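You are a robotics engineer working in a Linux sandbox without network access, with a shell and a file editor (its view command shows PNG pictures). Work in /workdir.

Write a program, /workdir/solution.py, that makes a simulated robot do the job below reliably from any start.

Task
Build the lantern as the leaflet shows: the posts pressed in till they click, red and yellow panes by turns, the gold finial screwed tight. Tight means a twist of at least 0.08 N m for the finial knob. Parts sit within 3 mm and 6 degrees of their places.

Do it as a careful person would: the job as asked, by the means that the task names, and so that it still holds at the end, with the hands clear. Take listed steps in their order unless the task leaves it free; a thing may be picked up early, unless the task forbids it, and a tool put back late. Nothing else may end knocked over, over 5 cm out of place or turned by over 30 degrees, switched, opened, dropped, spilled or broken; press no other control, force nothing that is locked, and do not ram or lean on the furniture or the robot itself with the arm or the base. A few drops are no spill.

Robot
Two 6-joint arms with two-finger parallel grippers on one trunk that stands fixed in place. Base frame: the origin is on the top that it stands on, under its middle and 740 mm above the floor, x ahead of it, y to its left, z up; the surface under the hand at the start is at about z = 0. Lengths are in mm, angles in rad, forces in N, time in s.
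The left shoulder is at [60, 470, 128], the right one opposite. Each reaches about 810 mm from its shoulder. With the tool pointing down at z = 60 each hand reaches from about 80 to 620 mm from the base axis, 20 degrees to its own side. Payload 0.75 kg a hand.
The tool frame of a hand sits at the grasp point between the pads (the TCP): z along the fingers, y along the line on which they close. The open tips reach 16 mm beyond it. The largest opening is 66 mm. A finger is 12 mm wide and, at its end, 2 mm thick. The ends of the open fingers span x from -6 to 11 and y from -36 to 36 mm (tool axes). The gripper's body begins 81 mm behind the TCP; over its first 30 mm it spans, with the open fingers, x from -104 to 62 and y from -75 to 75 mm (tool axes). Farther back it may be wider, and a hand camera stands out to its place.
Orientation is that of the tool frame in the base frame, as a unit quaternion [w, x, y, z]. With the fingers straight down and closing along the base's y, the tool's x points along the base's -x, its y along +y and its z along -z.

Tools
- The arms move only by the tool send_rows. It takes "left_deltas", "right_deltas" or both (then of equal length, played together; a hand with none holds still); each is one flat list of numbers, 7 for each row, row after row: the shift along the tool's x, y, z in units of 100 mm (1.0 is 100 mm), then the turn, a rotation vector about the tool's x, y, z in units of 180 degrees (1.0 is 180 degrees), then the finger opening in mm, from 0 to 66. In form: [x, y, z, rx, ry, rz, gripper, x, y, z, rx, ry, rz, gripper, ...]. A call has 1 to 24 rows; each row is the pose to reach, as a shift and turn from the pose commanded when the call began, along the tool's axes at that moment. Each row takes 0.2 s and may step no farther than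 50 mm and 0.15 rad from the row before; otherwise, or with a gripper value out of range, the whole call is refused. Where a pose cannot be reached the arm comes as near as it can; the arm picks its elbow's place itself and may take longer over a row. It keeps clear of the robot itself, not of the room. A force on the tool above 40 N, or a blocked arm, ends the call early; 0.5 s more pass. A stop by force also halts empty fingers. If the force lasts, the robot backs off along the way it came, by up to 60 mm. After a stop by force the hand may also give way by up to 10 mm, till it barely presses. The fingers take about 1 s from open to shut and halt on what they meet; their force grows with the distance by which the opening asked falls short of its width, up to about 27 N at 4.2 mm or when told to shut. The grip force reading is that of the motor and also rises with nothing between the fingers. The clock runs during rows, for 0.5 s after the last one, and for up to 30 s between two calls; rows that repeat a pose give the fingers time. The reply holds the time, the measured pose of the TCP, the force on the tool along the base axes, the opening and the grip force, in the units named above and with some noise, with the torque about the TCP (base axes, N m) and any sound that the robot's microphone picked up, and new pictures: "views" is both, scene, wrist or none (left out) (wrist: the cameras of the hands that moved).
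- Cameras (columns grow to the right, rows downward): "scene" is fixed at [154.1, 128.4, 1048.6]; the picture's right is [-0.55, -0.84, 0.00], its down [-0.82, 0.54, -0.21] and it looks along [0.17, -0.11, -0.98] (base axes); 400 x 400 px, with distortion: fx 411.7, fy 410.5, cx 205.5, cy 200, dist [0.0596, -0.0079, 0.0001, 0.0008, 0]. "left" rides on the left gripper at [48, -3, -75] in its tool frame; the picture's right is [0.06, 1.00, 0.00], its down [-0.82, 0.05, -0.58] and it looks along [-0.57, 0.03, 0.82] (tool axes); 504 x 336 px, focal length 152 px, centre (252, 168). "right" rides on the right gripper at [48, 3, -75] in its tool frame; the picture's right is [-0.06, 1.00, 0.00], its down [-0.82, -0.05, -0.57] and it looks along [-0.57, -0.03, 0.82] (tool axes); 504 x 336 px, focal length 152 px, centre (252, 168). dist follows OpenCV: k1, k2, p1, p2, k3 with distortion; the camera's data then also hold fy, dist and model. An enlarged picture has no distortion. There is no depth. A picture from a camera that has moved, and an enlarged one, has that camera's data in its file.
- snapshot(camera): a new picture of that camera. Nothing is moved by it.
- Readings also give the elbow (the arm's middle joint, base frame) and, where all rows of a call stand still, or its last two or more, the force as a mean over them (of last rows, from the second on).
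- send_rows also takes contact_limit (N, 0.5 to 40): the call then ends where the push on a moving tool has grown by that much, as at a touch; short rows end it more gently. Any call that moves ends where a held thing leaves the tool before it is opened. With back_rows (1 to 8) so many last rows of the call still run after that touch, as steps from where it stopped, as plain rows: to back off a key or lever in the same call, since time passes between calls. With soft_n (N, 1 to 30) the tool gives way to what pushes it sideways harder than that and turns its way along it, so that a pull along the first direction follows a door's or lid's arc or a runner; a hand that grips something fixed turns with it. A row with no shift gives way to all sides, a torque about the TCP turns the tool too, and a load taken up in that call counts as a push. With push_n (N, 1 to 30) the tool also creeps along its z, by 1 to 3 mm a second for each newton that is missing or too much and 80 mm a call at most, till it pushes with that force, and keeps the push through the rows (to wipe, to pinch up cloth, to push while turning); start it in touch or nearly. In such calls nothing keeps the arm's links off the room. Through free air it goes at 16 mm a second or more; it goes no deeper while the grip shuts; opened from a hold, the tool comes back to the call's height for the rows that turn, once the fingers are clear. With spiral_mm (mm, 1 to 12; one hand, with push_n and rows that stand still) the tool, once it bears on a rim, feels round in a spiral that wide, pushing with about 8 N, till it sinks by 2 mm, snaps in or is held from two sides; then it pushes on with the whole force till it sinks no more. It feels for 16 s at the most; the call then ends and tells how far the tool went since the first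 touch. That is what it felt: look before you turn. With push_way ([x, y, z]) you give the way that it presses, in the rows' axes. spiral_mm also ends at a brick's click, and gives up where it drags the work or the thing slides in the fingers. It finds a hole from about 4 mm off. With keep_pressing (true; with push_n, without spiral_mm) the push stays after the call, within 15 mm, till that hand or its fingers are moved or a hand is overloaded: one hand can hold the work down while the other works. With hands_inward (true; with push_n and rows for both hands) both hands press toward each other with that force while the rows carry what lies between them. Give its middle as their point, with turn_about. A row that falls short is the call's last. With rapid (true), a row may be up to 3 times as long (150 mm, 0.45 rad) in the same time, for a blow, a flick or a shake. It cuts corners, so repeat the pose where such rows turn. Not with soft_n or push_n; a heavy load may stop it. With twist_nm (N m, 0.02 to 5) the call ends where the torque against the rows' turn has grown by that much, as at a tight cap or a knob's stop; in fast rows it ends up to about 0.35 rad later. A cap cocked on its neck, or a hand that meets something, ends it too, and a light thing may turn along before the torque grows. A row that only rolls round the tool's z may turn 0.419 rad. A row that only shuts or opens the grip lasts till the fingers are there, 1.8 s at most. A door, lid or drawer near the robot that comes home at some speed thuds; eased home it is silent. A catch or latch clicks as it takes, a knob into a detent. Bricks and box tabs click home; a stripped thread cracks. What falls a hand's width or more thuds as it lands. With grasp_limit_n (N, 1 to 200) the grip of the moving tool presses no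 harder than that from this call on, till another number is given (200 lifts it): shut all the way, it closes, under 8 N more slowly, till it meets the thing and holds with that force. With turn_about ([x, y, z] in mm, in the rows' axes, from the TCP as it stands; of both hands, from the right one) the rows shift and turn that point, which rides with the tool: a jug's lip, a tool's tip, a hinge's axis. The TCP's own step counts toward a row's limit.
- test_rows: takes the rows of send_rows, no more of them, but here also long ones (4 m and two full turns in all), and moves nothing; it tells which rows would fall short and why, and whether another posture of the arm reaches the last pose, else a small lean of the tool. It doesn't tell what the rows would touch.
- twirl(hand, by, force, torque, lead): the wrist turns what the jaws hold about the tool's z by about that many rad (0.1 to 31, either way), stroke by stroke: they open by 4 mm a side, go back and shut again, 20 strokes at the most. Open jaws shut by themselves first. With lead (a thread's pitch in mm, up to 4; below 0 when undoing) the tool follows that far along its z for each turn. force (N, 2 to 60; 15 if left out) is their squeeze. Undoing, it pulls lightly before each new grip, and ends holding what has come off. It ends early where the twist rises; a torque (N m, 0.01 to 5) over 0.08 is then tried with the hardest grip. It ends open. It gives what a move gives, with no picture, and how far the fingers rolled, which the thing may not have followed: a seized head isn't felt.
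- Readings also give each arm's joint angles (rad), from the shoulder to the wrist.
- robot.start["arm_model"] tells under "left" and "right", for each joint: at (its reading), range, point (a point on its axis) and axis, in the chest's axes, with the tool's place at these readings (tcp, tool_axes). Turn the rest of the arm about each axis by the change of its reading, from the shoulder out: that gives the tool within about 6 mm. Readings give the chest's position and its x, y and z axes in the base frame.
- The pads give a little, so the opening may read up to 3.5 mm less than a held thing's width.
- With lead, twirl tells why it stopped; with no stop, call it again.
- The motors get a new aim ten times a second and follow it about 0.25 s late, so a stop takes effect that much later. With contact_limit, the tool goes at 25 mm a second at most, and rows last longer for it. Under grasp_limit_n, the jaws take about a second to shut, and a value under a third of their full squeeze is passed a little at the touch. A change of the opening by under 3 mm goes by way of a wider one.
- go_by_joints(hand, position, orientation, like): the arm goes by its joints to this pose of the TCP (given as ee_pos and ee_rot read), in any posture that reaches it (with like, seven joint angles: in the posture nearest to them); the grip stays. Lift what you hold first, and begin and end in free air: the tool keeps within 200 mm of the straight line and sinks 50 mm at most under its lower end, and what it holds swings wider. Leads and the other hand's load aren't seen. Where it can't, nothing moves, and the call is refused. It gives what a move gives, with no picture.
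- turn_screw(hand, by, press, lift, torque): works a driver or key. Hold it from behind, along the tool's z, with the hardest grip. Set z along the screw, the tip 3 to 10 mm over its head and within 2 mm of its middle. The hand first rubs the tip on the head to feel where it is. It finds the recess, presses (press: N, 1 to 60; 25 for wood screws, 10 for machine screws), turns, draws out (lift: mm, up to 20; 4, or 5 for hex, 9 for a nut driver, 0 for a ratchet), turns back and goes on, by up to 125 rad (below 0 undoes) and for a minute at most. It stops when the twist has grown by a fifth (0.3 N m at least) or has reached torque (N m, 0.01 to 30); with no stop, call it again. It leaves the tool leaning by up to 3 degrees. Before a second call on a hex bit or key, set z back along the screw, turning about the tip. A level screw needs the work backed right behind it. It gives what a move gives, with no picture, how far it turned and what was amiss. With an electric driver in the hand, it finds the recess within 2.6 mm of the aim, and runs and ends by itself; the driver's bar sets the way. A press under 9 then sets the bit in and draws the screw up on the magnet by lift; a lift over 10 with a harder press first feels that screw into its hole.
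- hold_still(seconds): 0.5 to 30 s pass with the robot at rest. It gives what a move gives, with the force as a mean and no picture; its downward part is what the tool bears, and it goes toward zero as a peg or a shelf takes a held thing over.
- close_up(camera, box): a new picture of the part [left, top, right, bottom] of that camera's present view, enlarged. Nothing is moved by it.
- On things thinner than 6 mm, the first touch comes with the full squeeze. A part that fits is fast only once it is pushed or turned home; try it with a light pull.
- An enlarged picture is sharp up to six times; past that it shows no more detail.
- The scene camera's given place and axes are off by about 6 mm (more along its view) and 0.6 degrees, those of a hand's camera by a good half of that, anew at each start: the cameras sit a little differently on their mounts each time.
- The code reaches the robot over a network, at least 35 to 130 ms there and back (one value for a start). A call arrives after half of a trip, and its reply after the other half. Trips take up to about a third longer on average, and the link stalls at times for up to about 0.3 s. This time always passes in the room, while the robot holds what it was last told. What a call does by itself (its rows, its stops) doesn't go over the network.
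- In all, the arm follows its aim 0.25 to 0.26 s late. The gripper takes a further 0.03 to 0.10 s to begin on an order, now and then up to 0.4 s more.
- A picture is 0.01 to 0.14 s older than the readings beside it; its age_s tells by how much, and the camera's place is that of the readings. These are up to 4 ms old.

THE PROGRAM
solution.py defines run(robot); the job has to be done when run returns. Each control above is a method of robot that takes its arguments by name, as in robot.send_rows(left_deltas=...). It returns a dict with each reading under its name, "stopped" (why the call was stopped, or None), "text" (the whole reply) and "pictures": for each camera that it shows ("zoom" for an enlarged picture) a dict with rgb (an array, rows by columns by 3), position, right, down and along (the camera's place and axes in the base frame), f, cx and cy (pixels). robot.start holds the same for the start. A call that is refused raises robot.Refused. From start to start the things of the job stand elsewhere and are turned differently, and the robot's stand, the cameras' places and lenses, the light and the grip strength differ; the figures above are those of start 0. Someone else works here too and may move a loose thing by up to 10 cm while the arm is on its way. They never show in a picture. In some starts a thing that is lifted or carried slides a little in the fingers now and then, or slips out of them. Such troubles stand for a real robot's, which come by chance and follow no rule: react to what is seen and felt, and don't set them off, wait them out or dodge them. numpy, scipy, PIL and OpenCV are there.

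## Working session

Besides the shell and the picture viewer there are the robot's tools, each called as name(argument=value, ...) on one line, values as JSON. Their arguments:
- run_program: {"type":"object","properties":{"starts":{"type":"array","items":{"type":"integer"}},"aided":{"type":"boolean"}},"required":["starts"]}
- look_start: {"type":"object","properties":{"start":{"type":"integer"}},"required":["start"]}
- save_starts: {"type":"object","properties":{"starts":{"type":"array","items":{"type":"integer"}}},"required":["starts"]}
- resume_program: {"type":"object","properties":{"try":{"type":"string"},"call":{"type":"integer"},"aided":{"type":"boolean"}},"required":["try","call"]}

Start 0 reads:
time: 0.0
left_ee_pos: [332.7, 116.4, 218.2]
left_ee_rot: [-0.005, 0.003, 1.0, 0.007]
left_contact_force: [0.3, 0.2, 0.1]
left_torque: [-0.02, 0.01, 0.04]
left_finger_gap: 65.9
left_grasp_force: 0.0
left_joint angles: [0.915, 0.321, 0.0, 1.169, 0.0, 1.669, 0.908]
left_elbow: [152.1, 350.1, 394.0]
right_ee_pos: [303.6, -179.3, 248.5]
right_ee_rot: [-0.004, -0.003, 1.0, -0.006]
right_contact_force: [-0.7, 0.8, 0.1]
right_torque: [0.03, 0.01, 0.01]
right_finger_gap: 65.9
right_grasp_force: 0.1
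right_joint angles: [0.873, 0.08, 0.0, 1.405, 0.0, 1.672, 0.867]
right_elbow: [114.0, -406.0, 422.0]
chest position: [-0.0, 0.1, 128.0]
chest axes: [[1.0, 0.0004, 0.0], [-0.0004, 1.0, 0.0], [0.0, 0.0, 1.0]]
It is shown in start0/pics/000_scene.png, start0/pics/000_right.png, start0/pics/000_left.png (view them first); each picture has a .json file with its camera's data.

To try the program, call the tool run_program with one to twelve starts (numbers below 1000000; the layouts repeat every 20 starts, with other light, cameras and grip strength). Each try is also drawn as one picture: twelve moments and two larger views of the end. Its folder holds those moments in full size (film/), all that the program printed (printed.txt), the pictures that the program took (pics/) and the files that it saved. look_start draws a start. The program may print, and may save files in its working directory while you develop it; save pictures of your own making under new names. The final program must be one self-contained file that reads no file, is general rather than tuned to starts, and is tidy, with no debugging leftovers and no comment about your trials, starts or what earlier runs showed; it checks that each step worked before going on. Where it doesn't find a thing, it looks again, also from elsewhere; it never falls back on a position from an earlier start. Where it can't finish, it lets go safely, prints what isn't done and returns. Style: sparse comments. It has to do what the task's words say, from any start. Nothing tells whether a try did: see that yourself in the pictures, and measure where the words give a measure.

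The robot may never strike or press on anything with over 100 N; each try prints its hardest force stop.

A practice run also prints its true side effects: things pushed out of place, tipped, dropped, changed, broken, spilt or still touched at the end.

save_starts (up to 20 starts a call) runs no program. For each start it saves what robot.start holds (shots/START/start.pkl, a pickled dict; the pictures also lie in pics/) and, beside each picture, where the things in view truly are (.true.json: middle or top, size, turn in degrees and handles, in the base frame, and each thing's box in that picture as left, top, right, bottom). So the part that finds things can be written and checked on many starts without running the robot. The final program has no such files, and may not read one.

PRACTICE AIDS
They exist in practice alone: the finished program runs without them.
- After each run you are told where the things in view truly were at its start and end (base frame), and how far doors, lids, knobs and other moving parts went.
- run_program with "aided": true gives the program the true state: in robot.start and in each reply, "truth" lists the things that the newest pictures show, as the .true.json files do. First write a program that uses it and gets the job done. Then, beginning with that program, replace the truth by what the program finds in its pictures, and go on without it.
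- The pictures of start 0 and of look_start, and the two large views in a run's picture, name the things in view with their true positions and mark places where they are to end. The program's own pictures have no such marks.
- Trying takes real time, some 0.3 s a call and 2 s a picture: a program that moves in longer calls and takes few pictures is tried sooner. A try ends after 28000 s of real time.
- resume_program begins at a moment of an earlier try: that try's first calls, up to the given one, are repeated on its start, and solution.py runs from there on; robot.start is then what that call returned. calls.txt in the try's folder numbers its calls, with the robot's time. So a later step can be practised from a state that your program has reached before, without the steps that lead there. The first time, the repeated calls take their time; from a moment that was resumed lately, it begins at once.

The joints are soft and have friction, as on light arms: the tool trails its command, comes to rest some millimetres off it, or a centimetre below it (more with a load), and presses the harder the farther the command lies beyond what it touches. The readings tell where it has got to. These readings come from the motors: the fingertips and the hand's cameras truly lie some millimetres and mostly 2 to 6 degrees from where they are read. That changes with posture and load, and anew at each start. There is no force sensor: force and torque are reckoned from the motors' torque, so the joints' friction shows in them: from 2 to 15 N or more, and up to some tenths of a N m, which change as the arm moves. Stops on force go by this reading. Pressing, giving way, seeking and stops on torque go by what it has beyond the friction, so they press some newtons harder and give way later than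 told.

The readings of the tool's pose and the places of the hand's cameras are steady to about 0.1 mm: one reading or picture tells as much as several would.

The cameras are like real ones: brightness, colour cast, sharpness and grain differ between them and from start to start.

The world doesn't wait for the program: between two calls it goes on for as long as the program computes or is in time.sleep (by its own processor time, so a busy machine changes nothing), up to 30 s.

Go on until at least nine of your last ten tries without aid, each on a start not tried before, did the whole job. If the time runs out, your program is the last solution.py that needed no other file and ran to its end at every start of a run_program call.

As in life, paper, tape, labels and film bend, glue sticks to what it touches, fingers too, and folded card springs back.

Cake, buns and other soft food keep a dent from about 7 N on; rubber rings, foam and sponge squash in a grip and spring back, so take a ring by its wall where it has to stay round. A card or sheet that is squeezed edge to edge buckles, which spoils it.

```bash
cd /workdir; ls -laR . | head -50; cat start0/pics/*.json; nproc; python3 -V; python3 -c "import cv2, scipy, numpy; print(cv2.__version__, scipy.__version__, numpy.__version__)"
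```

```text
.:
total 16
drwxr-xr-x  4 agent agent 4096 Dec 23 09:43 .
drwxr-xr-x 22 root  root  4096 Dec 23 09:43 ..
drwxr-xr-x  2 agent agent 4096 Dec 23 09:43 pics
drwxr-xr-x  3 agent agent 4096 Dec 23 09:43 start0

./pics:
total 8
drwxr-xr-x 2 agent agent 4096 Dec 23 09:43 .
drwxr-xr-x 4 agent agent 4096 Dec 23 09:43 ..

./start0:
total 12
drwxr-xr-x 3 agent agent 4096 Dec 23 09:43 .
drwxr-xr-x 4 agent agent 4096 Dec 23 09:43 ..
drwxr-xr-x 2 agent agent 4096 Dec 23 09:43 pics

./start0/pics:
total 764
drwxr-xr-x 2 agent agent   4096 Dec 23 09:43 .
drwxr-xr-x 3 agent agent   4096 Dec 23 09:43 ..
-rw-r--r-- 1 agent agent    194 Jan  1  1970 000_left.json
-rw-r--r-- 1 agent agent 256861 Jan  1  1970 000_left.png
-rw-r--r-- 1 agent agent    198 Jan  1  1970 000_right.json
-rw-r--r-- 1 agent agent 247121 Jan  1  1970 000_right.png
-rw-r--r-- 1 agent agent    275 Jan  1  1970 000_scene.json
-rw-r--r-- 1 agent agent 253878 Jan  1  1970 000_scene.png
{"position": [285.3, 112.7, 293.1], "right": [-0.056, 0.9983, 0.0136], "down": [0.8236, 0.0385, 0.5658], "along": [0.5644, 0.0429, -0.8245], "f": 151.9, "cx": 252.0, "cy": 168.0, "age_s": 0.037}{"position": [255.8, -175.4, 322.6], "right": [0.0538, 0.9985, -0.0125], "down": [0.8227, -0.0372, 0.5672], "along": [0.5659, -0.0408, -0.8234], "f": 151.9, "cx": 252.0, "cy": 168.0, "age_s": 0.038}{"position": [154.1, 128.4, 1048.6], "right": [-0.5476, -0.8367, 0.0], "down": [-0.8185, 0.5357, -0.2076], "along": [0.1737, -0.1137, -0.9782], "f": 411.7, "cx": 205.5, "cy": 200.0, "fy": 410.5, "dist": [0.0596, -0.0079, 0.0001, 0.0008, 0], "model": "radial", "age_s": 0.121}2
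Python 3.13.15
4.12.0 1.16.1 2.3.5
```

View /workdir/start0/pics/000_scene.png

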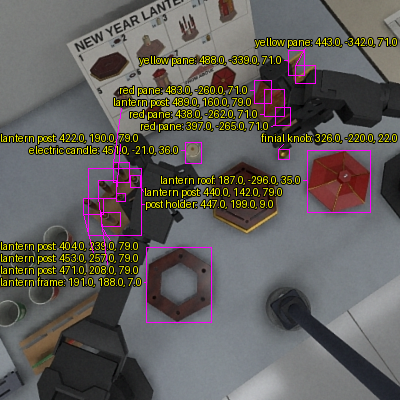

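View /workdir/start0/pics/000_right.png

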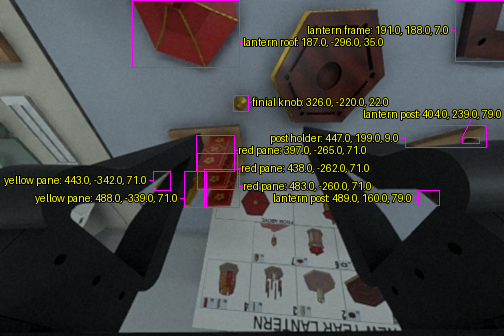

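View /workdir/start0/pics/000_left.png

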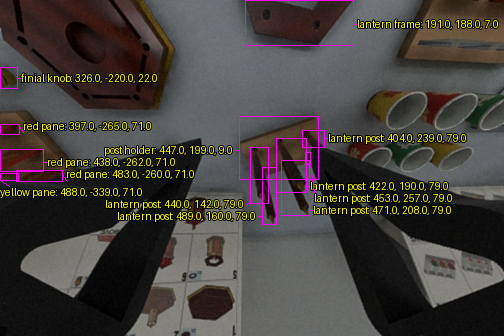

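save_starts(starts=[0,1,2,3,4,5,6,7,8,9,10,11,12,13,14,15,16,17,18,19])

```text
shots/0: start.pkl, pics/000_scene.true.json, pics/000_right.true.json, pics/000_left.true.json
shots/1: start.pkl, pics/000_scene.true.json, pics/000_right.true.json, pics/000_left.true.json
shots/2: start.pkl, pics/000_scene.true.json, pics/000_right.true.json, pics/000_left.true.json
shots/3: start.pkl, pics/000_scene.true.json, pics/000_right.true.json, pics/000_left.true.json
shots/4: start.pkl, pics/000_scene.true.json, pics/000_right.true.json, pics/000_left.true.json
shots/5: start.pkl, pics/000_scene.true.json, pics/000_right.true.json, pics/000_left.true.json
shots/6: start.pkl, pics/000_scene.true.json, pics/000_right.true.json, pics/000_left.true.json
shots/7: start.pkl, pics/000_scene.true.json, pics/000_right.true.json, pics/000_left.true.json
shots/8: start.pkl, pics/000_scene.true.json, pics/000_right.true.json, pics/000_left.true.json
shots/9: start.pkl, pics/000_scene.true.json, pics/000_right.true.json, pics/000_left.true.json
shots/10: start.pkl, pics/000_scene.true.json, pics/000_right.true.json, pics/000_left.true.json
shots/11: start.pkl, pics/000_scene.true.json, pics/000_right.true.json, pics/000_left.true.json
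shots/12: start.pkl, pics/000_scene.true.json, pics/000_right.true.json, pics/000_left.true.json
shots/13: start.pkl, pics/000_scene.true.json, pics/000_right.true.json, pics/000_left.true.json
shots/14: start.pkl, pics/000_scene.true.json, pics/000_right.true.json, pics/000_left.true.json
shots/15: start.pkl, pics/000_scene.true.json, pics/000_right.true.json, pics/000_left.true.json
shots/16: start.pkl, pics/000_scene.true.json, pics/000_right.true.json, pics/000_left.true.json
shots/17: start.pkl, pics/000_scene.true.json, pics/000_right.true.json, pics/000_left.true.json
shots/18: start.pkl, pics/000_scene.true.json, pics/000_right.true.json, pics/000_left.true.json
shots/19: start.pkl, pics/000_scene.true.json, pics/000_right.true.json, pics/000_left.true.json
```

look_start(start=1)

```text
time: 0.0
left_ee_pos: [364.5, 203.8, 219.0]
left_ee_rot: [-0.005, 0.002, 1.0, 0.005]
left_contact_force: [0.3, 0.0, 0.5]
left_torque: [0.01, 0.02, 0.01]
left_finger_gap: 66.0
left_grasp_force: 0.0
left_joint angles: [0.719, 0.164, 0.0, 1.393, 0.0, 1.6, 0.714]
left_elbow: [141.1, 398.9, 414.1]
right_ee_pos: [317.0, -154.3, 219.2]
right_ee_rot: [-0.004, -0.003, 1.0, -0.005]
right_contact_force: [0.2, -0.6, -1.1]
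right_torque: [0.03, 0.0, 0.03]
right_finger_gap: 66.0
right_grasp_force: 0.1
right_joint angles: [0.887, 0.171, 0.0, 1.381, 0.0, 1.604, 0.88]
right_elbow: [128.9, -385.0, 413.1]
chest position: [-0.0, 0.2, 128.1]
chest axes: [[1.0, 0.0, 0.0], [0.0, 1.0, 0.0], [0.0, 0.0, 1.0]]
pictures: runs/002_start1/pics/000_scene.png, runs/002_start1/pics/000_right.png, runs/002_start1/pics/000_left.png
```

```bash
cd /workdir; ls shots/0 shots/0/pics runs; cat shots/0/pics/000_scene.true.json; echo; python3 -c "
import pickle
d=pickle.load(open('shots/0/start.pkl','rb'))
for k,v in d.items():
    if k!='pictures': print(k,repr(v))
print({k:{a:(b if a!='rgb' else b.shape) for a,b in v.items()} for k,v in d['pictures'].items()})
"
```

```text
runs:
002_start1

shots/0:
pics
start.pkl

shots/0/pics:
000_left.json
000_left.png
000_left.true.json
000_right.json
000_right.png
000_right.true.json
000_scene.json
000_scene.png
000_scene.true.json
{"time_s": 0.0, "things": [{"name": "electric candle", "centre": [451.0, -21.0, 36.0], "size": [38.0, 38.0, 72.0], "yaw": -78.0, "tilt": 0, "foot_top_z": [0.0, 72.0], "box": [185, 142, 201, 163]}, {"name": "red pane", "centre": [397.0, -265.0, 71.0], "size": [50.0, 5.0, 132.0], "yaw": -86.0, "tilt": 1, "foot_top_z": [5.0, 137.0], "box": [275, 107, 290, 125]}, {"name": "red pane", "centre": [438.0, -262.0, 71.0], "size": [50.0, 5.0, 132.0], "yaw": -86.0, "tilt": 1, "foot_top_z": [5.0, 137.0], "box": [264, 89, 284, 116]}, {"name": "yellow pane", "centre": [443.0, -342.0, 71.0], "size": [50.0, 5.0, 132.0], "yaw": -86.0, "tilt": 1, "foot_top_z": [5.0, 137.0], "box": [295, 65, 315, 83]}, {"name": "red pane", "centre": [483.0, -260.0, 71.0], "size": [50.0, 5.0, 132.0], "yaw": -86.0, "tilt": 1, "foot_top_z": [5.0, 137.0], "box": [254, 80, 271, 103]}, {"name":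 "yellow pane", "centre": [488.0, -339.0, 71.0], "size": [50.0, 5.0, 132.0], "yaw": -86.0, "tilt": 1, "foot_top_z": [5.0, 137.0], "box": [288, 50, 304, 75]}, {"name": "lantern frame", "centre": [191.0, 188.0, 7.0], "size": [180.0, 156.0, 14.0], "yaw": -35.0, "tilt": 0, "foot_top_z": [0.0, 14.0], "box": [146, 247, 211, 322]}, {"name": "lantern roof", "centre": [187.0, -296.0, 35.0], "size": [168.0, 146.0, 70.0], "yaw": 13.0, "tilt": 0, "foot_top_z": [0.0, 70.0], "box": [307, 150, 370, 212]}, {"name": "lantern post", "centre": [404.0, 239.0, 79.0], "size": [15.0, 15.0, 146.0], "yaw": 110.0, "tilt": 0, "foot_top_z": [6.0, 152.0], "box": [101, 212, 120, 226]}, {"name": "lantern post", "centre": [422.0, 190.0, 79.0], "size": [15.0, 15.0, 146.0], "yaw": 110.0, "tilt": 0, "foot_top_z": [6.0, 152.0], "box": [116, 193, 125, 201]}, {"name": "lantern post", "centre": [440.0, 142.0, 79.0], "size": [15.0, 15.0, 146.0], "yaw": 110.0, "tilt": 0, "foot_top_z": [6.0, 152.0], "box": [130, 175, 140, 187]}, {"name": "lantern post", "centre": [453.0, 257.0, 79.0], "size": [15.0, 15.0, 146.0], "yaw": 110.0, "tilt": 0, "foot_top_z": [6.0, 152.0], "box": [83, 198, 103, 214]}, {"name": "lantern post", "centre": [471.0, 208.0, 79.0], "size": [15.0, 15.0, 146.0], "yaw": 110.0, "tilt": 0, "foot_top_z": [6.0, 152.0], "box": [98, 180, 116, 198]}, {"name": "lantern post", "centre": [489.0, 160.0, 79.0], "size": [15.0, 15.0, 146.0], "yaw": 110.0, "tilt": 0, "foot_top_z": [6.0, 152.0], "box": [113, 162, 129, 182]}, {"name": "finial knob", "centre": [326.0, -220.0, 22.0], "size": [27.0, 27.0, 43.0], "yaw": 84.0, "tilt": 0, "foot_top_z": [0.0, 43.0], "box": [278, 149, 289, 159]}, {"name": "post holder", "centre": [447.0, 199.0, 9.0], "size": [150.0, 95.0, 17.0], "yaw": -70.0, "tilt": 0, "foot_top_z": [0.0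, 17.0], "box": [88, 168, 141, 235]}]}
stopped None
text 'time: 0.0\nleft_ee_pos: [332.7, 116.4, 218.2]\nleft_ee_rot: [-0.005, 0.003, 1.0, 0.007]\nleft_contact_force: [0.3, 0.2, 0.1]\nleft_torque: [-0.02, 0.01, 0.04]\nleft_finger_gap: 65.9\nleft_grasp_force: 0.0\nleft_joint angles: [0.915, 0.321, 0.0, 1.169, 0.0, 1.669, 0.908]\nleft_elbow: [152.1, 350.1, 394.0]\nright_ee_pos: [303.6, -179.3, 248.5]\nright_ee_rot: [-0.004, -0.003, 1.0, -0.006]\nright_contact_force: [-0.7, 0.8, 0.1]\nright_torque: [0.03, 0.01, 0.01]\nright_finger_gap: 65.9\nright_grasp_force: 0.1\nright_joint angles: [0.873, 0.08, 0.0, 1.405, 0.0, 1.672, 0.867]\nright_elbow: [114.0, -406.0, 422.0]\nchest position: [-0.0, 0.1, 128.0]\nchest axes: [[1.0, 0.0004, 0.0], [-0.0004, 1.0, 0.0], [0.0, 0.0, 1.0]]'
time 0.0
left_ee_pos [332.7, 116.4, 218.2]
left_ee_rot [-0.005, 0.003, 1.0, 0.007]
left_contact_force [0.3, 0.2, 0.1]
left_torque [-0.02, 0.01, 0.04]
left_finger_gap 65.9
left_grasp_force 0.0
left_joint angles [0.915, 0.321, 0.0, 1.169, 0.0, 1.669, 0.908]
left_elbow [152.1, 350.1, 394.0]
right_ee_pos [303.6, -179.3, 248.5]
right_ee_rot [-0.004, -0.003, 1.0, -0.006]
right_contact_force [-0.7, 0.8, 0.1]
right_torque [0.03, 0.01, 0.01]
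right_finger_gap 65.9
right_grasp_force 0.1
right_joint angles [0.873, 0.08, 0.0, 1.405, 0.0, 1.672, 0.867]
right_elbow [114.0, -406.0, 422.0]
chest position [-0.0, 0.1, 128.0]
chest axes [[1.0, 0.0004, 0.0], [-0.0004, 1.0, 0.0], [0.0, 0.0, 1.0]]
arm_model {'left': {'at': [0.91368, 0.32044, 0.0, 1.17007, 0.00052, 1.66819, 0.90775], 'range': [[-3.05433, 3.05433], [-1.81514, 1.22173], [0.0, 0.0], [0.03491, 3.10669], [-3.05433, 3.05433], [-1.8326, 2.19911], [-3.05433, 3.05433]], 'point': [[60.0, 470.0, -48.0], [60.0, 470.0, 0.0], [60.0, 470.0, 0.0], [152.3, 350.4, 266.0], [274.0, 192.6, 282.0], [334.9, 113.6, 290.0], [333.8, 115.0, 185.3]], 'axis': [[0.0, 0.0, -1.0], [0.7918, 0.6108, 0.0], [0.0, 0.0, 0.0], [0.7918, 0.6108, 0.0], [-0.6088, 0.7893, -0.0801], [0.7918, 0.6108, -0.0006], [0.011, -0.0133, 0.9999]], 'slides': [False, False, False, False, False, False, False], 'tcp': [332.8, 116.3, 90.3], 'tool_axes': [[-0.9999, 0.0052, 0.0102], [0.0053, 0.9999, 0.0132], [-0.0102, 0.0133, -0.9999]]}, 'right': {'at': [0.87354, 0.07959, 0.0, 1.40534, -0.00035, 1.67203, 0.86813], 'range': [[-3.05433, 3.05433], [-1.81514, 1.22173], [0.0, 0.0], [0.03491, 3.10669], [-3.05433, 3.05433], [-1.8326, 2.19911], [-3.05433, 3.05433]], 'point': [[60.0, -470.0, -48.0], [60.0, -470.0, 0.0], [60.0, -470.0, 0.0], [113.4, -406.2, 294.3], [241.4, -253.4, 311.5], [305.4, -177.1, 320.1], [304.4, -178.3, 215.4]], 'axis': [[0.0, 0.0, 1.0], [-0.7666, 0.6421, 0.0], [0.0, 0.0, 0.0], [-0.7666, 0.6421, 0.0], [0.6398, 0.7638, 0.0858], [-0.7666, 0.6421, -0.0004], [-0.0096, -0.012, -0.9999]], 'slides': [False, False, False, False, False, False, False], 'tcp': [303.5, -179.5, 120.4], 'tool_axes': [[-1.0, -0.0045, 0.0088], [-0.0046, 0.9999, -0.012], [-0.0088, -0.012, -0.9999]]}}
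{'scene': {'position': array([ 154.1,  128.4, 1048.6]), 'right': array([-0.5476, -0.8367,  0.    ]), 'down': array([-0.8185,  0.5357, -0.2076]), 'along': array([ 0.1737, -0.1137, -0.9782]), 'f': 411.7, 'cx': 205.5, 'cy': 200.0, 'fy': 410.5, 'dist': array([ 0.0596, -0.0079,  0.0001,  0.0008,  0.    ]), 'model': 'radial', 'age_s': 0.121, 'rgb': (400, 400, 3)}, 'right': {'position': array([ 255.8, -175.4,  322.6]), 'right': array([ 0.0538,  0.9985, -0.0125]), 'down': array([ 0.8227, -0.0372,  0.5672]), 'along': array([ 0.5659, -0.0408, -0.8234]), 'f': 151.9, 'cx': 252.0, 'cy': 168.0, 'age_s': 0.038, 'rgb': (336, 504, 3)}, 'left': {'position': array([285.3, 112.7, 293.1]), 'right': array([-0.056 ,  0.9983,  0.0136]), 'down': array([0.8236, 0.0385, 0.5658]), 'along': array([ 0.5644,  0.0429, -0.8245]), 'f': 151.9, 'cx': 252.0, 'cy': 168.0, 'age_s': 0.037, 'rgb': (336, 504, 3)}}
```

```bash
cd /workdir; mkdir -p dev; python3 -c "
import pickle,numpy as np,cv2
ims=[]
for s in range(20):
    d=pickle.load(open(f'shots/{s}/start.pkl','rb'))
    im=d['pictures']['scene']['rgb'].copy()
    cv2.putText(im,str(s),(5,20),0,0.7,(255,255,0),2)
    ims.append(im)
    print(s,im.shape,d['pictures']['scene']['position'],d['pictures']['scene']['f'],d['left_ee_pos'],d['right_ee_pos'])
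for k in range(2):
    a=ims[k*10:k*10+10]+[np.zeros_like(ims[0])]*2
    m=np.vstack([np.hstack(a[i*4:i*4+4]) for i in range(3)])
    cv2.imwrite(f'dev/scenes{k}.png',m[:,:,::-1])
"
```

```text
0 (400, 400, 3) [ 154.1  128.4 1048.6] 411.7 [332.7, 116.4, 218.2] [303.6, -179.3, 248.5]
1 (400, 400, 3) [-163.9 -999.2 1428. ] 539.8 [364.5, 203.8, 219.0] [317.0, -154.3, 219.2]
2 (400, 400, 3) [ 146.5   97.5 1086.9] 426.9 [339.2, 95.1, 218.3] [324.3, -138.1, 218.4]
3 (400, 400, 3) [ -45.5 -223.5 1361.6] 508.7 [371.6, 189.5, 218.5] [322.3, -143.5, 218.6]
4 (400, 400, 3) [-121.8 -230.8 1337.7] 487.8 [360.3, 210.7, 219.3] [335.1, -109.8, 217.6]
5 (400, 400, 3) [-100.6  111.2 1263. ] 354.3 [373.5, 651.7, 208.9] [259.7, -767.8, 212.8]
6 (400, 400, 3) [ -88.4 -803.  1116.9] 539.8 [342.9, 81.2, 217.8] [370.9, -190.2, 218.8]
7 (400, 400, 3) [  22.7  748.  1118. ] 524.1 [322.2, 143.2, 238.7] [321.5, -144.5, 218.9]
8 (400, 400, 3) [  64.1 -216.1 1013.5] 340.5 [319.6, 150.1, 272.1] [275.5, -85.4, 277.3]
9 (400, 400, 3) [ 117.1   64.3 1087. ] 399.7 [351.1, 28.9, 217.2] [373.1, -235.7, 219.2]
10 (400, 400, 3) [-158.4  793.2 1047.3] 539.8 [334.6, 109.3, 239.3] [367.1, -197.9, 219.4]
11 (400, 400, 3) [  20.7  386.7 1324.4] 497.5 [313.7, 161.8, 290.9] [269.4, -104.5, 274.3]
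12 (400, 400, 3) [ 160.8 -191.5 1046.2] 399.2 [342.6, 81.6, 217.8] [270.3, -228.0, 326.9]
13 (400, 400, 3) [ -32.1 -230.4 1050.5] 404.1 [316.5, 157.7, 263.2] [331.8, -118.8, 218.9]
14 (400, 400, 3) [ 114.7  125.8 1061.7] 432.6 [279.8, 68.9, 265.9] [354.7, -219.2, 219.5]
15 (400, 400, 3) [ 104.6 -123.6 1142.1] 442.7 [331.8, 710.2, 209.1] [331.5, -121.6, 218.4]
16 (400, 400, 3) [-393.1 -832.6 1414.1] 539.8 [337.1, 104.9, 217.9] [318.3, -153.7, 262.9]
17 (400, 400, 3) [ -95.9  488.9 1420.7] 446.7 [356.3, 679.3, 207.6] [349.3, -227.7, 219.4]
18 (400, 400, 3) [-324.3  986.1 1017. ] 510.7 [385.2, 630.1, 211.4] [292.7, -198.4, 292.6]
19 (400, 400, 3) [ -35.5 -457.6 1385.2] 539.8 [322.8, 140.6, 218.6] [318.1, -152.7, 272.7]
```

View /workdir/dev/scenes0.png

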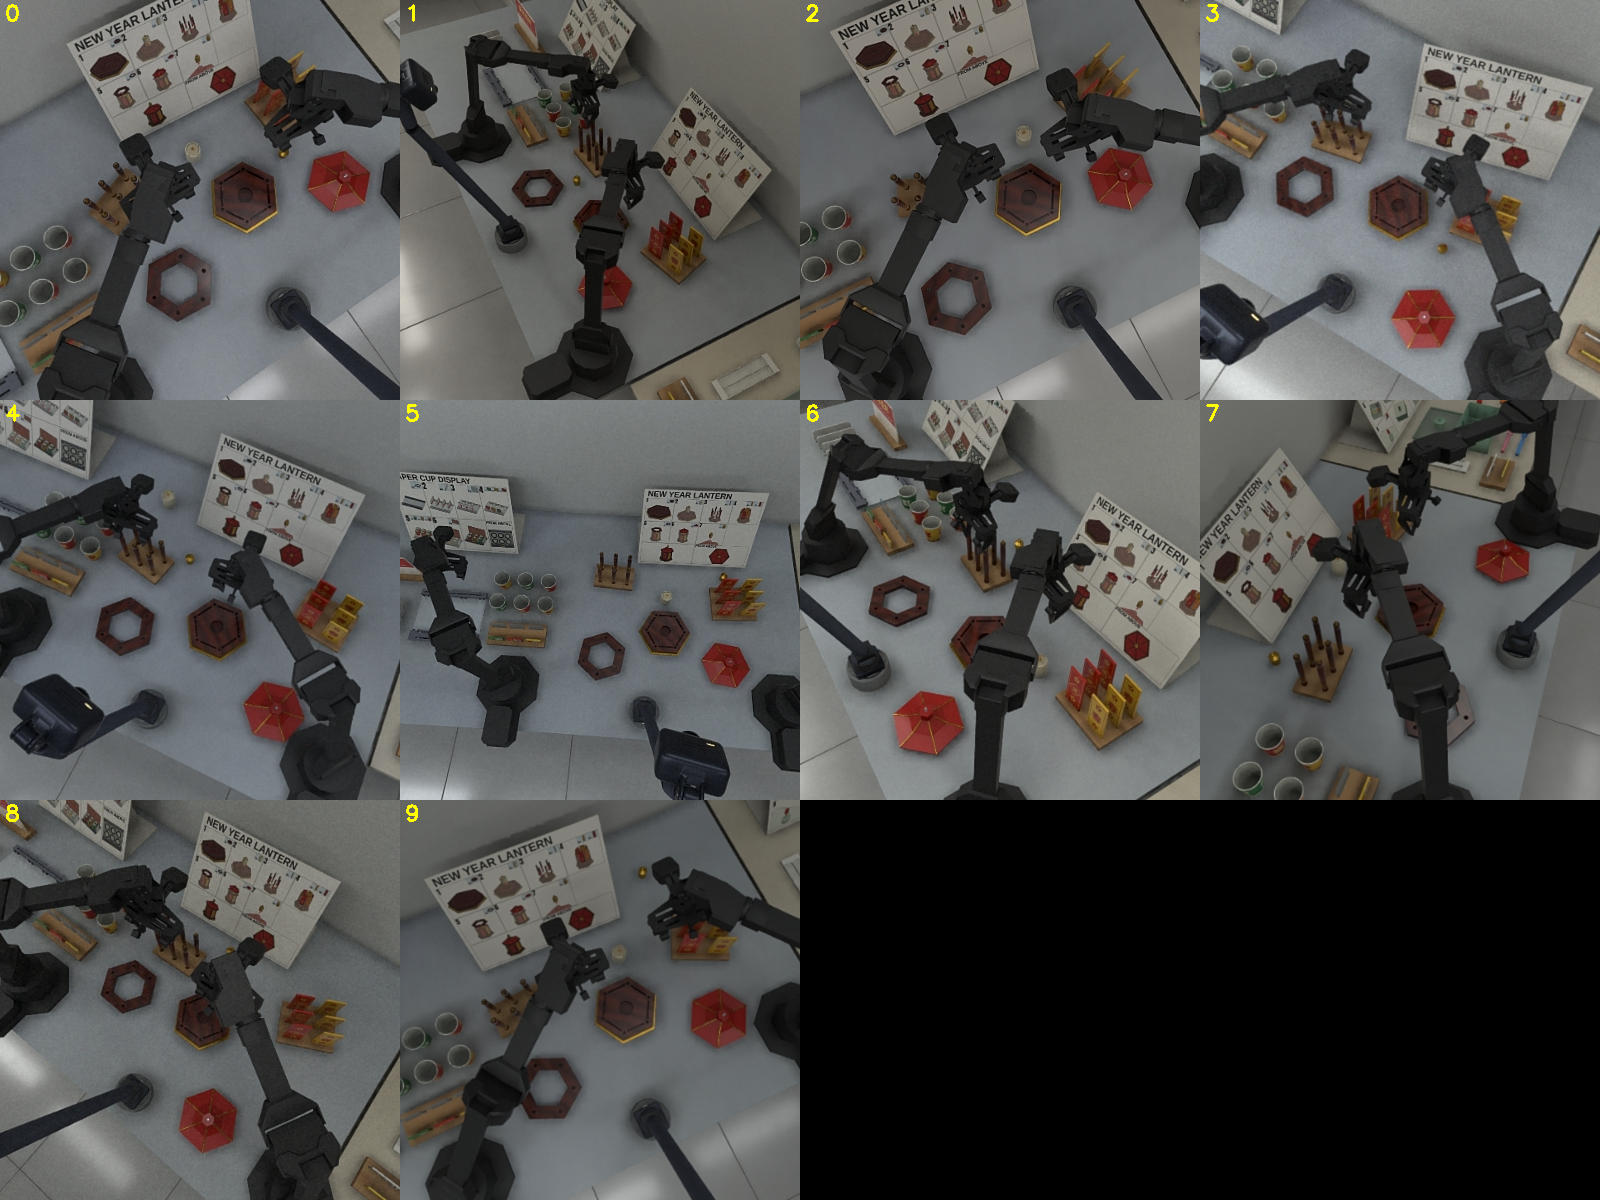

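View /workdir/dev/scenes1.png

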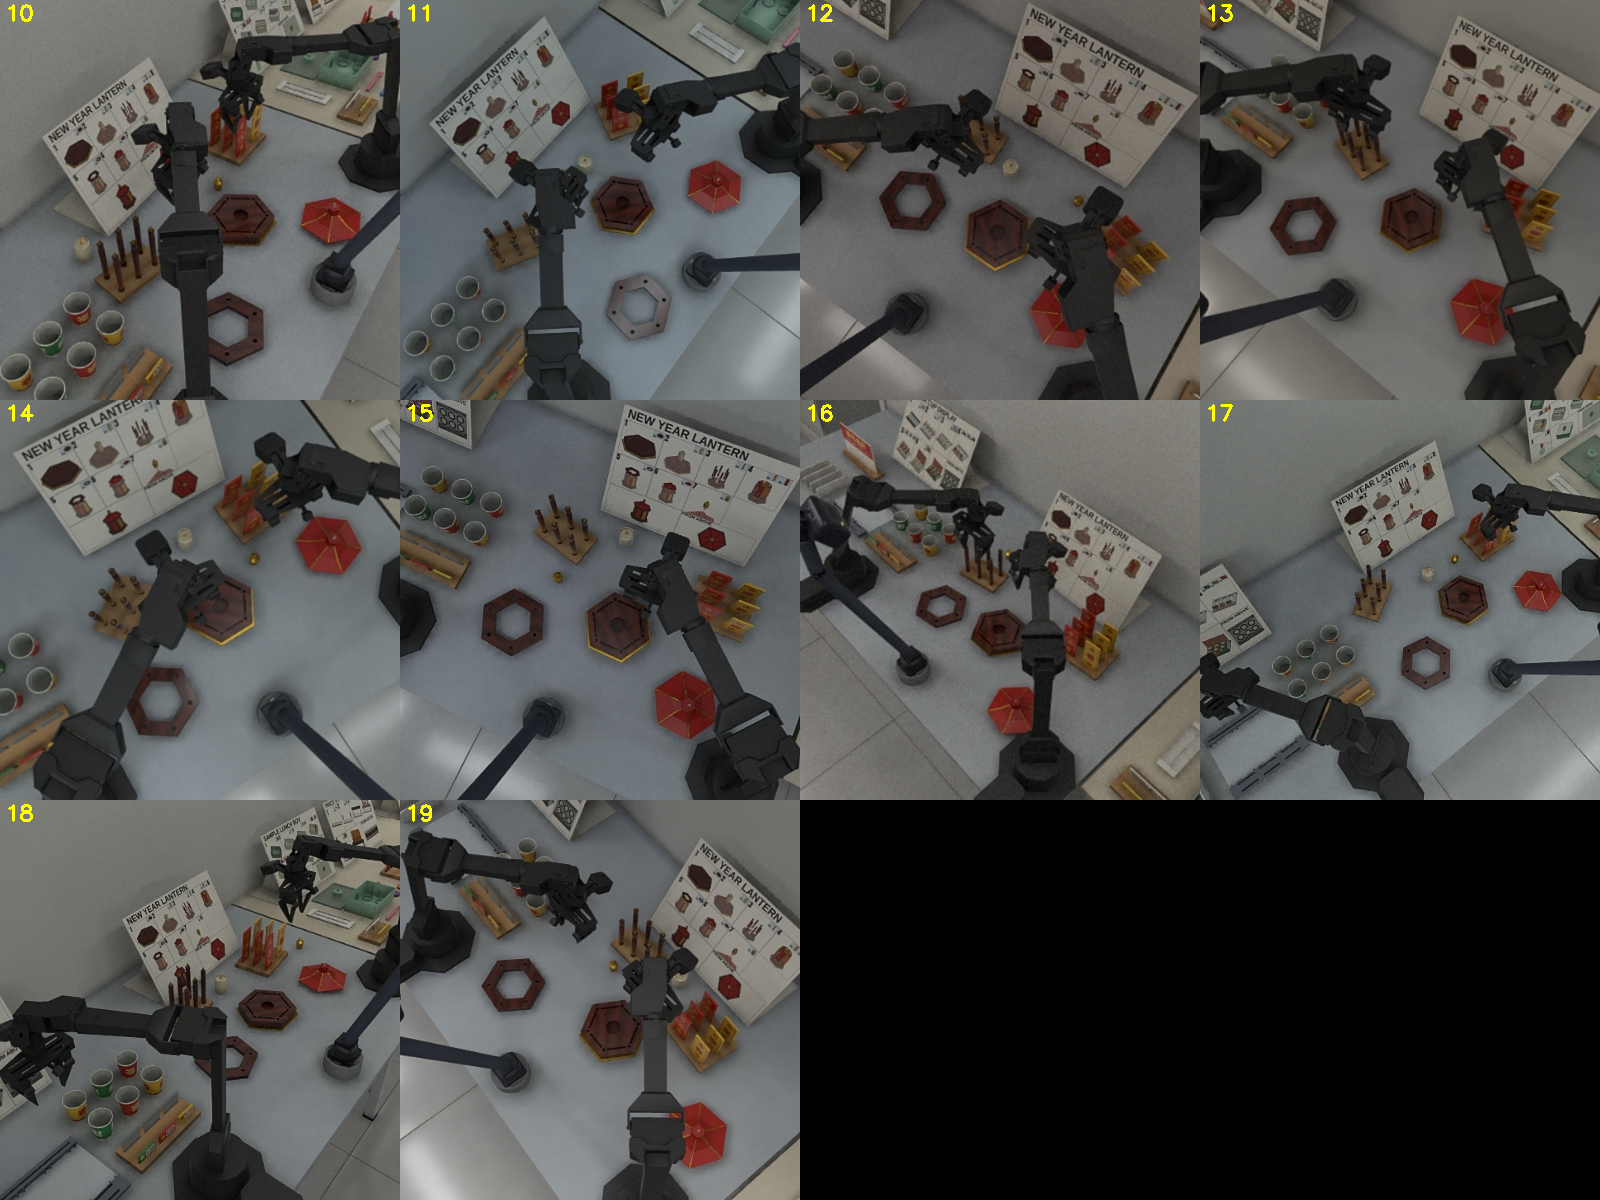

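```bash
cd /workdir; cat > dev/truth.py <<'E'
import json,glob
def truth(s):
    T={}
    for c in ('scene','left','right'):
        for t in json.load(open(f'/workdir/shots/{s}/pics/000_{c}.true.json'))['things']:
            T[(t['name'],tuple(t.get('centre',t.get('top'))))]=t
    return list(T.values())
if __name__=='__main__':
    import collections
    for s in range(20):
        by=collections.defaultdict(list)
        for t in truth(s): by[t['name']].append(t)
        print('---',s)
        for n,l in sorted(by.items()):
            print('  ',n,l[0]['size'],[(t['centre'][:2],t['yaw']) for t in l] if len(l)<2 else ([tuple(int(v) for v in t['centre'][:2]) for t in l],l[0]['yaw']))
E
python3 dev/truth.py | cut -c1-170 | head -130
```

```text
--- 0
   electric candle [38.0, 38.0, 72.0] [([451.0, -21.0], -78.0)]
   finial knob [27.0, 27.0, 43.0] [([326.0, -220.0], 84.0)]
   lantern frame [180.0, 156.0, 14.0] [([191.0, 188.0], -35.0)]
   lantern post [15.0, 15.0, 146.0] ([(404, 239), (422, 190), (440, 142), (453, 257), (471, 208), (489, 160)], 110.0)
   lantern roof [168.0, 146.0, 70.0] [([187.0, -296.0], 13.0)]
   post holder [150.0, 95.0, 17.0] [([447.0, 199.0], -70.0)]
   red pane [50.0, 5.0, 132.0] ([(397, -265), (438, -262), (483, -260)], -86.0)
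   yellow pane [50.0, 5.0, 132.0] ([(443, -342), (488, -339)], -86.0)
--- 1
   electric candle [38.0, 38.0, 72.0] [([489.0, 118.0], -14.0)]
   finial knob [27.0, 27.0, 43.0] [([288.0, 124.0], -159.0)]
   lantern frame [180.0, 156.0, 14.0] [([157.0, 164.0], 99.0)]
   lantern post [15.0, 15.0, 146.0] ([(363, 243), (369, 192), (374, 140), (414, 249), (420, 197), (426, 146)], 96.0)
   lantern roof [168.0, 146.0, 70.0] [([188.0, -290.0], -18.0)]
   red pane [50.0, 5.0, 132.0] ([(376, -261), (416, -249), (459, -236)], -73.0)
   yellow pane [50.0, 5.0, 132.0] ([(396, -339), (439, -325), (482, -312)], -73.0)
--- 2
   electric candle [38.0, 38.0, 72.0] [([432.0, -78.0], -50.0)]
   finial knob [27.0, 27.0, 43.0] [([410.0, 64.0], -83.0)]
   lantern frame [180.0, 156.0, 14.0] [([143.0, 247.0], 169.0)]
   lantern post [15.0, 15.0, 146.0] ([(397, 263), (378, 215), (359, 166), (445, 244), (426, 196), (407, 147)], 68.0)
   lantern roof [168.0, 146.0, 70.0] [([230.0, -251.0], 111.0)]
   red pane [50.0, 5.0, 132.0] ([(405, -268), (444, -255), (487, -241)], -72.0)
   yellow pane [50.0, 5.0, 132.0] ([(426, -345), (469, -331), (512, -317)], -72.0)
--- 3
   electric candle [38.0, 38.0, 72.0] [([483.0, 278.0], -163.0)]
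   finial knob [27.0, 27.0, 43.0] [([243.0, -182.0], -169.0)]
   lantern frame [180.0, 156.0, 14.0] [([207.0, 237.0], -84.0)]
   lantern post [15.0, 15.0, 146.0] ([(341, 268), (351, 217), (360, 166), (392, 278), (402, 227), (412, 176)], 101.0)
   lantern roof [168.0, 146.0, 70.0] [([60.0, -227.0], 1.0)]
   red pane [50.0, 5.0, 132.0] ([(322, -210), (363, -203), (407, -196)], -81.0)
   yellow pane [50.0, 5.0, 132.0] ([(331, -289), (375, -282), (420, -275)], -81.0)
--- 4
   electric candle [38.0, 38.0, 72.0] [([607.0, 242.0], -68.0)]
   finial knob [27.0, 27.0, 43.0] [([452.0, 95.0], 101.0)]
   lantern frame [180.0, 156.0, 14.0] [([184.0, 174.0], -162.0)]
   lantern post [15.0, 15.0, 146.0] ([(385, 274), (373, 223), (361, 173), (436, 262), (424, 211), (412, 161)], 77.0)
   lantern roof [168.0, 146.0, 70.0] [([137.0, -305.0], 161.0)]
   red pane [50.0, 5.0, 132.0] ([(403, -292), (445, -298), (489, -305)], -99.0)
   yellow pane [50.0, 5.0, 132.0] ([(388, -370), (432, -377), (476, -384)], -99.0)
--- 5
   electric candle [38.0, 38.0, 72.0] [([414.0, -71.0], 130.0)]
   finial knob [27.0, 27.0, 43.0] [([523.0, -292.0], 38.0)]
   lantern frame [180.0, 156.0, 14.0] [([183.0, 154.0], -69.0)]
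   lantern post [15.0, 15.0, 146.0] ([(475, 181), (472, 129), (469, 78), (527, 178), (524, 126), (521, 74)], 87.0)
   lantern roof [168.0, 146.0, 70.0] [([182.0, -282.0], 82.0)]
   red pane [50.0, 5.0, 132.0] ([(371, -285), (412, -282), (457, -280)], -87.0)
   yellow pane [50.0, 5.0, 132.0] ([(372, -365), (417, -362), (462, -360)], -87.0)
--- 6
   electric candle [38.0, 38.0, 72.0] [([356.0, -208.0], 52.0)]
   finial knob [27.0, 27.0, 43.0] [([547.0, 193.0], -162.0)]
   lantern frame [180.0, 156.0, 14.0] [([157.0, 181.0], -1.0)]
   lantern post [15.0, 15.0, 146.0] ([(394, 217), (393, 165), (391, 113), (446, 215), (445, 163), (443, 111)], 88.0)
   lantern roof [168.0, 146.0, 70.0] [([64.0, -194.0], 17.0)]
   red pane [50.0, 5.0, 132.0] ([(373, -326), (414, -325), (459, -323)], -88.0)
   yellow pane [50.0, 5.0, 132.0] ([(373, -406), (418, -405), (463, -403)], -88.0)
--- 7
   electric candle [38.0, 38.0, 72.0] [([521.0, -91.0], -180.0)]
   finial knob [27.0, 27.0, 43.0] [([546.0, 230.0], -5.0)]
   lantern frame [180.0, 156.0, 14.0] [([135.0, 219.0], 2.0)]
   lantern post [15.0, 15.0, 146.0] ([(394, 264), (398, 212), (401, 160), (446, 267), (450, 215), (453, 163)], 94.0)
   lantern roof [168.0, 146.0, 70.0] [([102.0, -282.0], 100.0)]
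   red pane [50.0, 5.0, 132.0] ([(438, -228), (479, -237), (522, -246)], -102.0)
   yellow pane [50.0, 5.0, 132.0] ([(418, -306), (462, -315), (506, -325)], -102.0)
--- 8
   finial knob [27.0, 27.0, 43.0] [([514.0, 49.0], -9.0)]
   lantern base [190.0, 165.0, 30.0] [([285.0, -20.0], -90.0)]
   lantern frame [180.0, 156.0, 14.0] [([229.0, 231.0], 88.0)]
   lantern post [15.0, 15.0, 146.0] ([(385, 228), (387, 176), (388, 124), (437, 230), (439, 178), (440, 126)], 92.0)
   lantern roof [168.0, 146.0, 70.0] [([69.0, -204.0], -153.0)]
   red pane [50.0, 5.0, 132.0] ([(398, -258), (435, -240), (476, -220)], -64.0)
   yellow pane [50.0, 5.0, 132.0] ([(429, -331), (470, -312), (510, -292)], -64.0)
--- 9
   electric candle [38.0, 38.0, 72.0] [([430.0, -119.0], 116.0)]
   finial knob [27.0, 27.0, 43.0] [([631.0, -292.0], -163.0)]
   lantern frame [180.0, 156.0, 14.0] [([183.0, 207.0], 66.0)]
   lantern post [15.0, 15.0, 146.0] ([(377, 244), (380, 192), (383, 140), (429, 248), (432, 196), (435, 144)], 94.0)
   lantern roof [168.0, 146.0, 70.0] [([156.0, -287.0], -30.0)]
   red pane [50.0, 5.0, 132.0] ([(361, -295), (398, -314), (438, -334)], -117.0)
   yellow pane [50.0, 5.0, 132.0] ([(322, -365), (362, -386), (402, -406)], -117.0)
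--- 10
   electric candle [38.0, 38.0, 72.0] [([551.0, 237.0], -129.0)]
   finial knob [27.0, 27.0, 43.0] [([402.0, -149.0], -36.0)]
   lantern frame [180.0, 156.0, 14.0] [([150.0, 222.0], 59.0)]
   lantern post [15.0, 15.0, 146.0] ([(404, 273), (394, 222), (385, 171), (455, 264), (445, 212), (436, 161)], 79.0)
   lantern roof [168.0, 146.0, 70.0] [([85.0, -195.0], 107.0)]
   red pane [50.0, 5.0, 132.0] ([(418, -300), (459, -301), (504, -302)], -91.0)
   yellow pane [50.0, 5.0, 132.0] ([(413, -380), (458, -381), (503, -382)], -91.0)
--- 11
   electric candle [38.0, 38.0, 72.0] [([442.0, -44.0], -16.0)]
   finial knob [27.0, 27.0, 43.0] [([446.0, 11.0], 7.0)]
   lantern frame [180.0, 156.0, 14.0] [([73.0, 175.0], 173.0)]
   lantern post [15.0, 15.0, 146.0] ([(435, 313), (411, 267), (387, 221), (481, 289), (457, 243), (433, 197)], 62.0)
   lantern roof [168.0, 146.0, 70.0] [([116.0, -232.0], -180.0)]
   red pane [50.0, 5.0, 132.0] ([(442, -206), (478, -226), (518, -247)], -118.0)
   yellow pane [50.0, 5.0, 132.0] ([(401, -275), (440, -296), (480, -317)], -118.0)
--- 12
   electric candle [38.0, 38.0, 72.0] [([444.0, -2.0], -156.0)]
   finial knob [27.0, 27.0, 43.0] [([474.0, -196.0], -140.0)]
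   lantern frame [180.0, 156.0, 14.0] [([233.0, 167.0], -120.0)]
   lantern post [15.0, 15.0, 146.0] ([(447, 182), (449, 130), (451, 78), (499, 184), (501, 132), (503, 80)], 92.0)
   lantern roof [168.0, 146.0, 70.0] [([212.0, -316.0], 117.0)]
   red pane [50.0, 5.0, 132.0] ([(381, -304), (421, -314), (465, -325)], -104.0)
   yellow pane [50.0, 5.0, 132.0] ([(359, -381), (402, -392), (446, -402)], -104.0)
--- 13
   electric candle [38.0, 38.0, 72.0] [([518.0, -32.0], -27.0)]
   finial knob [27.0, 27.0, 43.0] [([448.0, -97.0], 123.0)]
   lantern frame [180.0, 156.0, 14.0] [([98.0, 205.0], 75.0)]
   lantern post [15.0, 15.0, 146.0] ([(356, 278), (340, 229), (325, 179), (406, 262), (390, 213), (374, 163)], 72.0)
   lantern roof [168.0, 146.0, 70.0] [([197.0, -305.0], 51.0)]
   red pane [50.0, 5.0, 132.0] ([(406, -224), (446, -212), (489, -200)], -74.0)
   yellow pane [50.0, 5.0, 132.0] ([(425, -302), (468, -289), (511, -277)], -74.0)
--- 14
   electric candle [38.0, 38.0, 72.0] [([476.0, -36.0], -35.0)]
   finial knob [27.0, 27.0, 43.0] [([344.0, -158.0], 126.0)]
   lantern frame [180.0, 156.0, 14.0] [([168.0, 219.0], 175.0)]
   lantern post [15.0, 15.0, 146.0] ([(357, 209), (388, 168), (420, 126), (399, 241), (430, 199), (461, 158)], 127.0)
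   lantern roof [168.0, 146.0, 70.0] [([278.0, -340.0], 110.0)]
   red pane [50.0, 5.0, 132.0] ([(418, -197), (460, -193), (505, -189)], -85.0)
   yellow pane [50.0, 5.0, 132.0] ([(422, -277), (467, -273), (512, -269)], -85.0)
--- 15
   electric candle [38.0, 38.0, 72.0] [([513.0, 9.0], 156.0)]
   finial knob [27.0, 27.0, 43.0] [([337.0, 128.0], -66.0)]
   lantern frame [180.0, 156.0, 14.0] [([182.0, 184.0], 144.0)]
   lantern post [15.0, 15.0, 146.0] ([(441, 219), (430, 169), (418, 118), (492, 207), (480, 157), (468, 106)], 77.0)
   lantern roof [168.0, 146.0, 70.0] [([175.0, -304.0], 28.0)]
   red pane [50.0, 5.0, 132.0] ([(397, -254), (438, -252), (483, -250)], -88.0)
   yellow pane [50.0, 5.0, 132.0] ([(396, -334), (441, -332), (486, -330)], -88.0)
--- 16
```

```bash
cd /workdir; cat > solution.py <<'E'
import numpy as np, cv2
def run(robot):
    def cu(cam, box, name):
        r = robot.close_up(camera=cam, box=box)
        p = r['pictures']['zoom']
        print(name, {k:(v if k!='rgb' else v.shape) for k,v in p.items()})
        print(r['text'])
        cv2.imwrite(name+'.png', p['rgb'][:,:,::-1])
    cu('scene',[230,80,380,180],'leaflet')
    cu('scene',[235,90,305,160],'leaflet1')
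    cu('scene',[300,90,370,160],'leaflet2')
    cu('scene',[232,200,298,266],'base')
    cu('scene',[180,140,246,206],'posts')
    cu('scene',[300,165,366,231],'panes')
    cu('scene',[292,235,358,301],'roof')
    cu('scene',[168,222,234,288],'frame')
    cu('scene',[0,0,400,400],'all')
E
```

```text
(no output)
```

run_program(starts=[5], aided=true)

```text
start 5: the program ran to its end; ended at 1 s after 9 calls; force stops 0; side effects: none; picture: runs/003_start5/film.png
truly, at the start (base frame, mm): electric candle middle [414.0, -71.0, 36.0], turned 130.0 degrees; red pane middle [371.0, -285.0, 71.0], turned -87.0 degrees; yellow pane middle [372.0, -365.0, 71.0], turned -87.0 degrees; red pane middle [412.0, -282.0, 71.0], turned -87.0 degrees; yellow pane middle [417.0, -362.0, 71.0], turned -87.0 degrees; red pane middle [457.0, -280.0, 71.0], turned -87.0 degrees; yellow pane middle [462.0, -360.0, 71.0], turned -87.0 degrees; lantern frame middle [183.0, 154.0, 7.0], turned -69.0 degrees; lantern roof middle [182.0, -282.0, 35.0], turned 82.0 degrees; lantern post middle [475.0, 181.0, 79.0], turned 87.0 degrees; lantern post middle [472.0, 129.0, 79.0], turned 87.0 degrees; lantern post middle [469.0, 78.0, 79.0], turned 87.0 degrees; lantern post middle [527.0, 178.0, 79.0], turned 87.0 degrees; lantern post middle [524.0, 126.0, 79.0], turned 87.0 degrees; lantern post middle [521.0, 74.0, 79.0], turned 87.0 degrees; finial knob middle [523.0, -292.0, 22.0], turned 38.0 degrees
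truly, at the end (base frame, mm): electric candle middle [414.0, -71.0, 36.0], turned 130.0 degrees; red pane middle [371.0, -285.0, 71.0], turned -87.0 degrees; yellow pane middle [372.0, -365.0, 71.0], turned -87.0 degrees; red pane middle [412.0, -282.0, 71.0], turned -87.0 degrees; yellow pane middle [417.0, -362.0, 71.0], turned -87.0 degrees; red pane middle [457.0, -280.0, 71.0], turned -87.0 degrees; yellow pane middle [462.0, -360.0, 71.0], turned -87.0 degrees; lantern frame middle [183.0, 154.0, 7.0], turned -69.0 degrees; lantern roof middle [182.0, -282.0, 35.0], turned 82.0 degrees; lantern post middle [475.0, 181.0, 79.0], turned 87.0 degrees; lantern post middle [472.0, 129.0, 79.0], turned 87.0 degrees; lantern post middle [469.0, 78.0, 79.0], turned 87.0 degrees; lantern post middle [527.0, 178.0, 79.0], turned 87.0 degrees; lantern post middle [524.0, 126.0, 79.0], turned 87.0 degrees; lantern post middle [521.0, 74.0, 79.0], turned 87.0 degrees; finial knob middle [523.0, -292.0, 22.0], turned 38.0 degrees
 cx and cy of its own
leaflet1 {'position': array([-100.6,  111.2, 1263. ]), 'right': array([ 0.0706, -0.9975,  0.    ]), 'down': array([-0.9297, -0.0658, -0.3625]), 'along': array([ 0.3615,  0.0256, -0.932 ]), 'f': 2031.6, 'cx': -167.6, 'cy': 628.7, 'age_s': 0.087, 'rgb': (400, 400, 3)}
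5.73 times; it has an f, cx and cy of its own
leaflet2 {'position': array([-100.6,  111.2, 1263. ]), 'right': array([ 0.0706, -0.9975,  0.    ]), 'down': array([-0.9297, -0.0658, -0.3625]), 'along': array([ 0.3615,  0.0256, -0.932 ]), 'f': 2034.0, 'cx': -534.3, 'cy': 627.1, 'age_s': 0.09, 'rgb': (400, 400, 3)}
5.74 times; it has an f, cx and cy of its own
base {'position': array([-100.6,  111.2, 1263. ]), 'right': array([ 0.0706, -0.9975,  0.    ]), 'down': array([-0.9297, -0.0658, -0.3625]), 'along': array([ 0.3615,  0.0256, -0.932 ]), 'f': 2147.2, 'cx': -159.3, 'cy': -0.1, 'age_s': 0.094, 'rgb': (400, 400, 3)}
6.06 times; it has an f, cx and cy of its own
posts {'position': array([-100.6,  111.2, 1263. ]), 'right': array([ 0.0706, -0.9975,  0.    ]), 'down': array([-0.9297, -0.0658, -0.3625]), 'along': array([ 0.3615,  0.0256, -0.932 ]), 'f': 2141.9, 'cx': 154.7, 'cy': 363.4, 'age_s': 0.098, 'rgb': (400, 400, 3)}
6.05 times; it has an f, cx and cy of its own
panes {'position': array([-100.6,  111.2, 1263. ]), 'right': array([ 0.0706, -0.9975,  0.    ]), 'down': array([-0.9297, -0.0658, -0.3625]), 'along': array([ 0.3615,  0.0256, -0.932 ]), 'f': 2152.5, 'cx': -567.1, 'cy': 212.1, 'age_s': 0.111, 'rgb': (400, 400, 3)}
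6.08 times; it has an f, cx and cy of its own
roof {'position': array([-100.6,  111.2, 1263. ]), 'right': array([ 0.0706, -0.9975,  0.    ]), 'down': array([-0.9297, -0.0658, -0.3625]), 'along': array([ 0.3615,  0.0256, -0.932 ]), 'f': 2155.2, 'cx': -519.2, 'cy': -211.0, 'age_s': 0.105, 'rgb': (400, 400, 3)}
6.08 times; it has an f, cx and cy of its own
frame {'position': array([-100.6,  111.2, 1263. ]), 'right': array([ 0.0706, -0.9975,  0.    ]), 'down': array([-0.9297, -0.0658, -0.3625]), 'along': array([ 0.3615,  0.0256, -0.932 ]), 'f': 2149.8, 'cx': 227.2, 'cy': -133.7, 'age_s': 0.119, 'rgb': (400, 400, 3)}
6.07 times; it has an f, cx and cy of its own
all {'position': array([-100.6,  111.2, 1263. ]), 'right': array([ 0.0706, -0.9975,  0.    ]), 'down': array([-0.9297, -0.0658, -0.3625]), 'along': array([ 0.3615,  0.0256, -0.932 ]), 'f': 359.4, 'cx': 205.1, 'cy': 200.0, 'age_s': 0.112, 'rgb': (400, 400, 3)}
1.01 times; it has an f, cx and cy of its own
```

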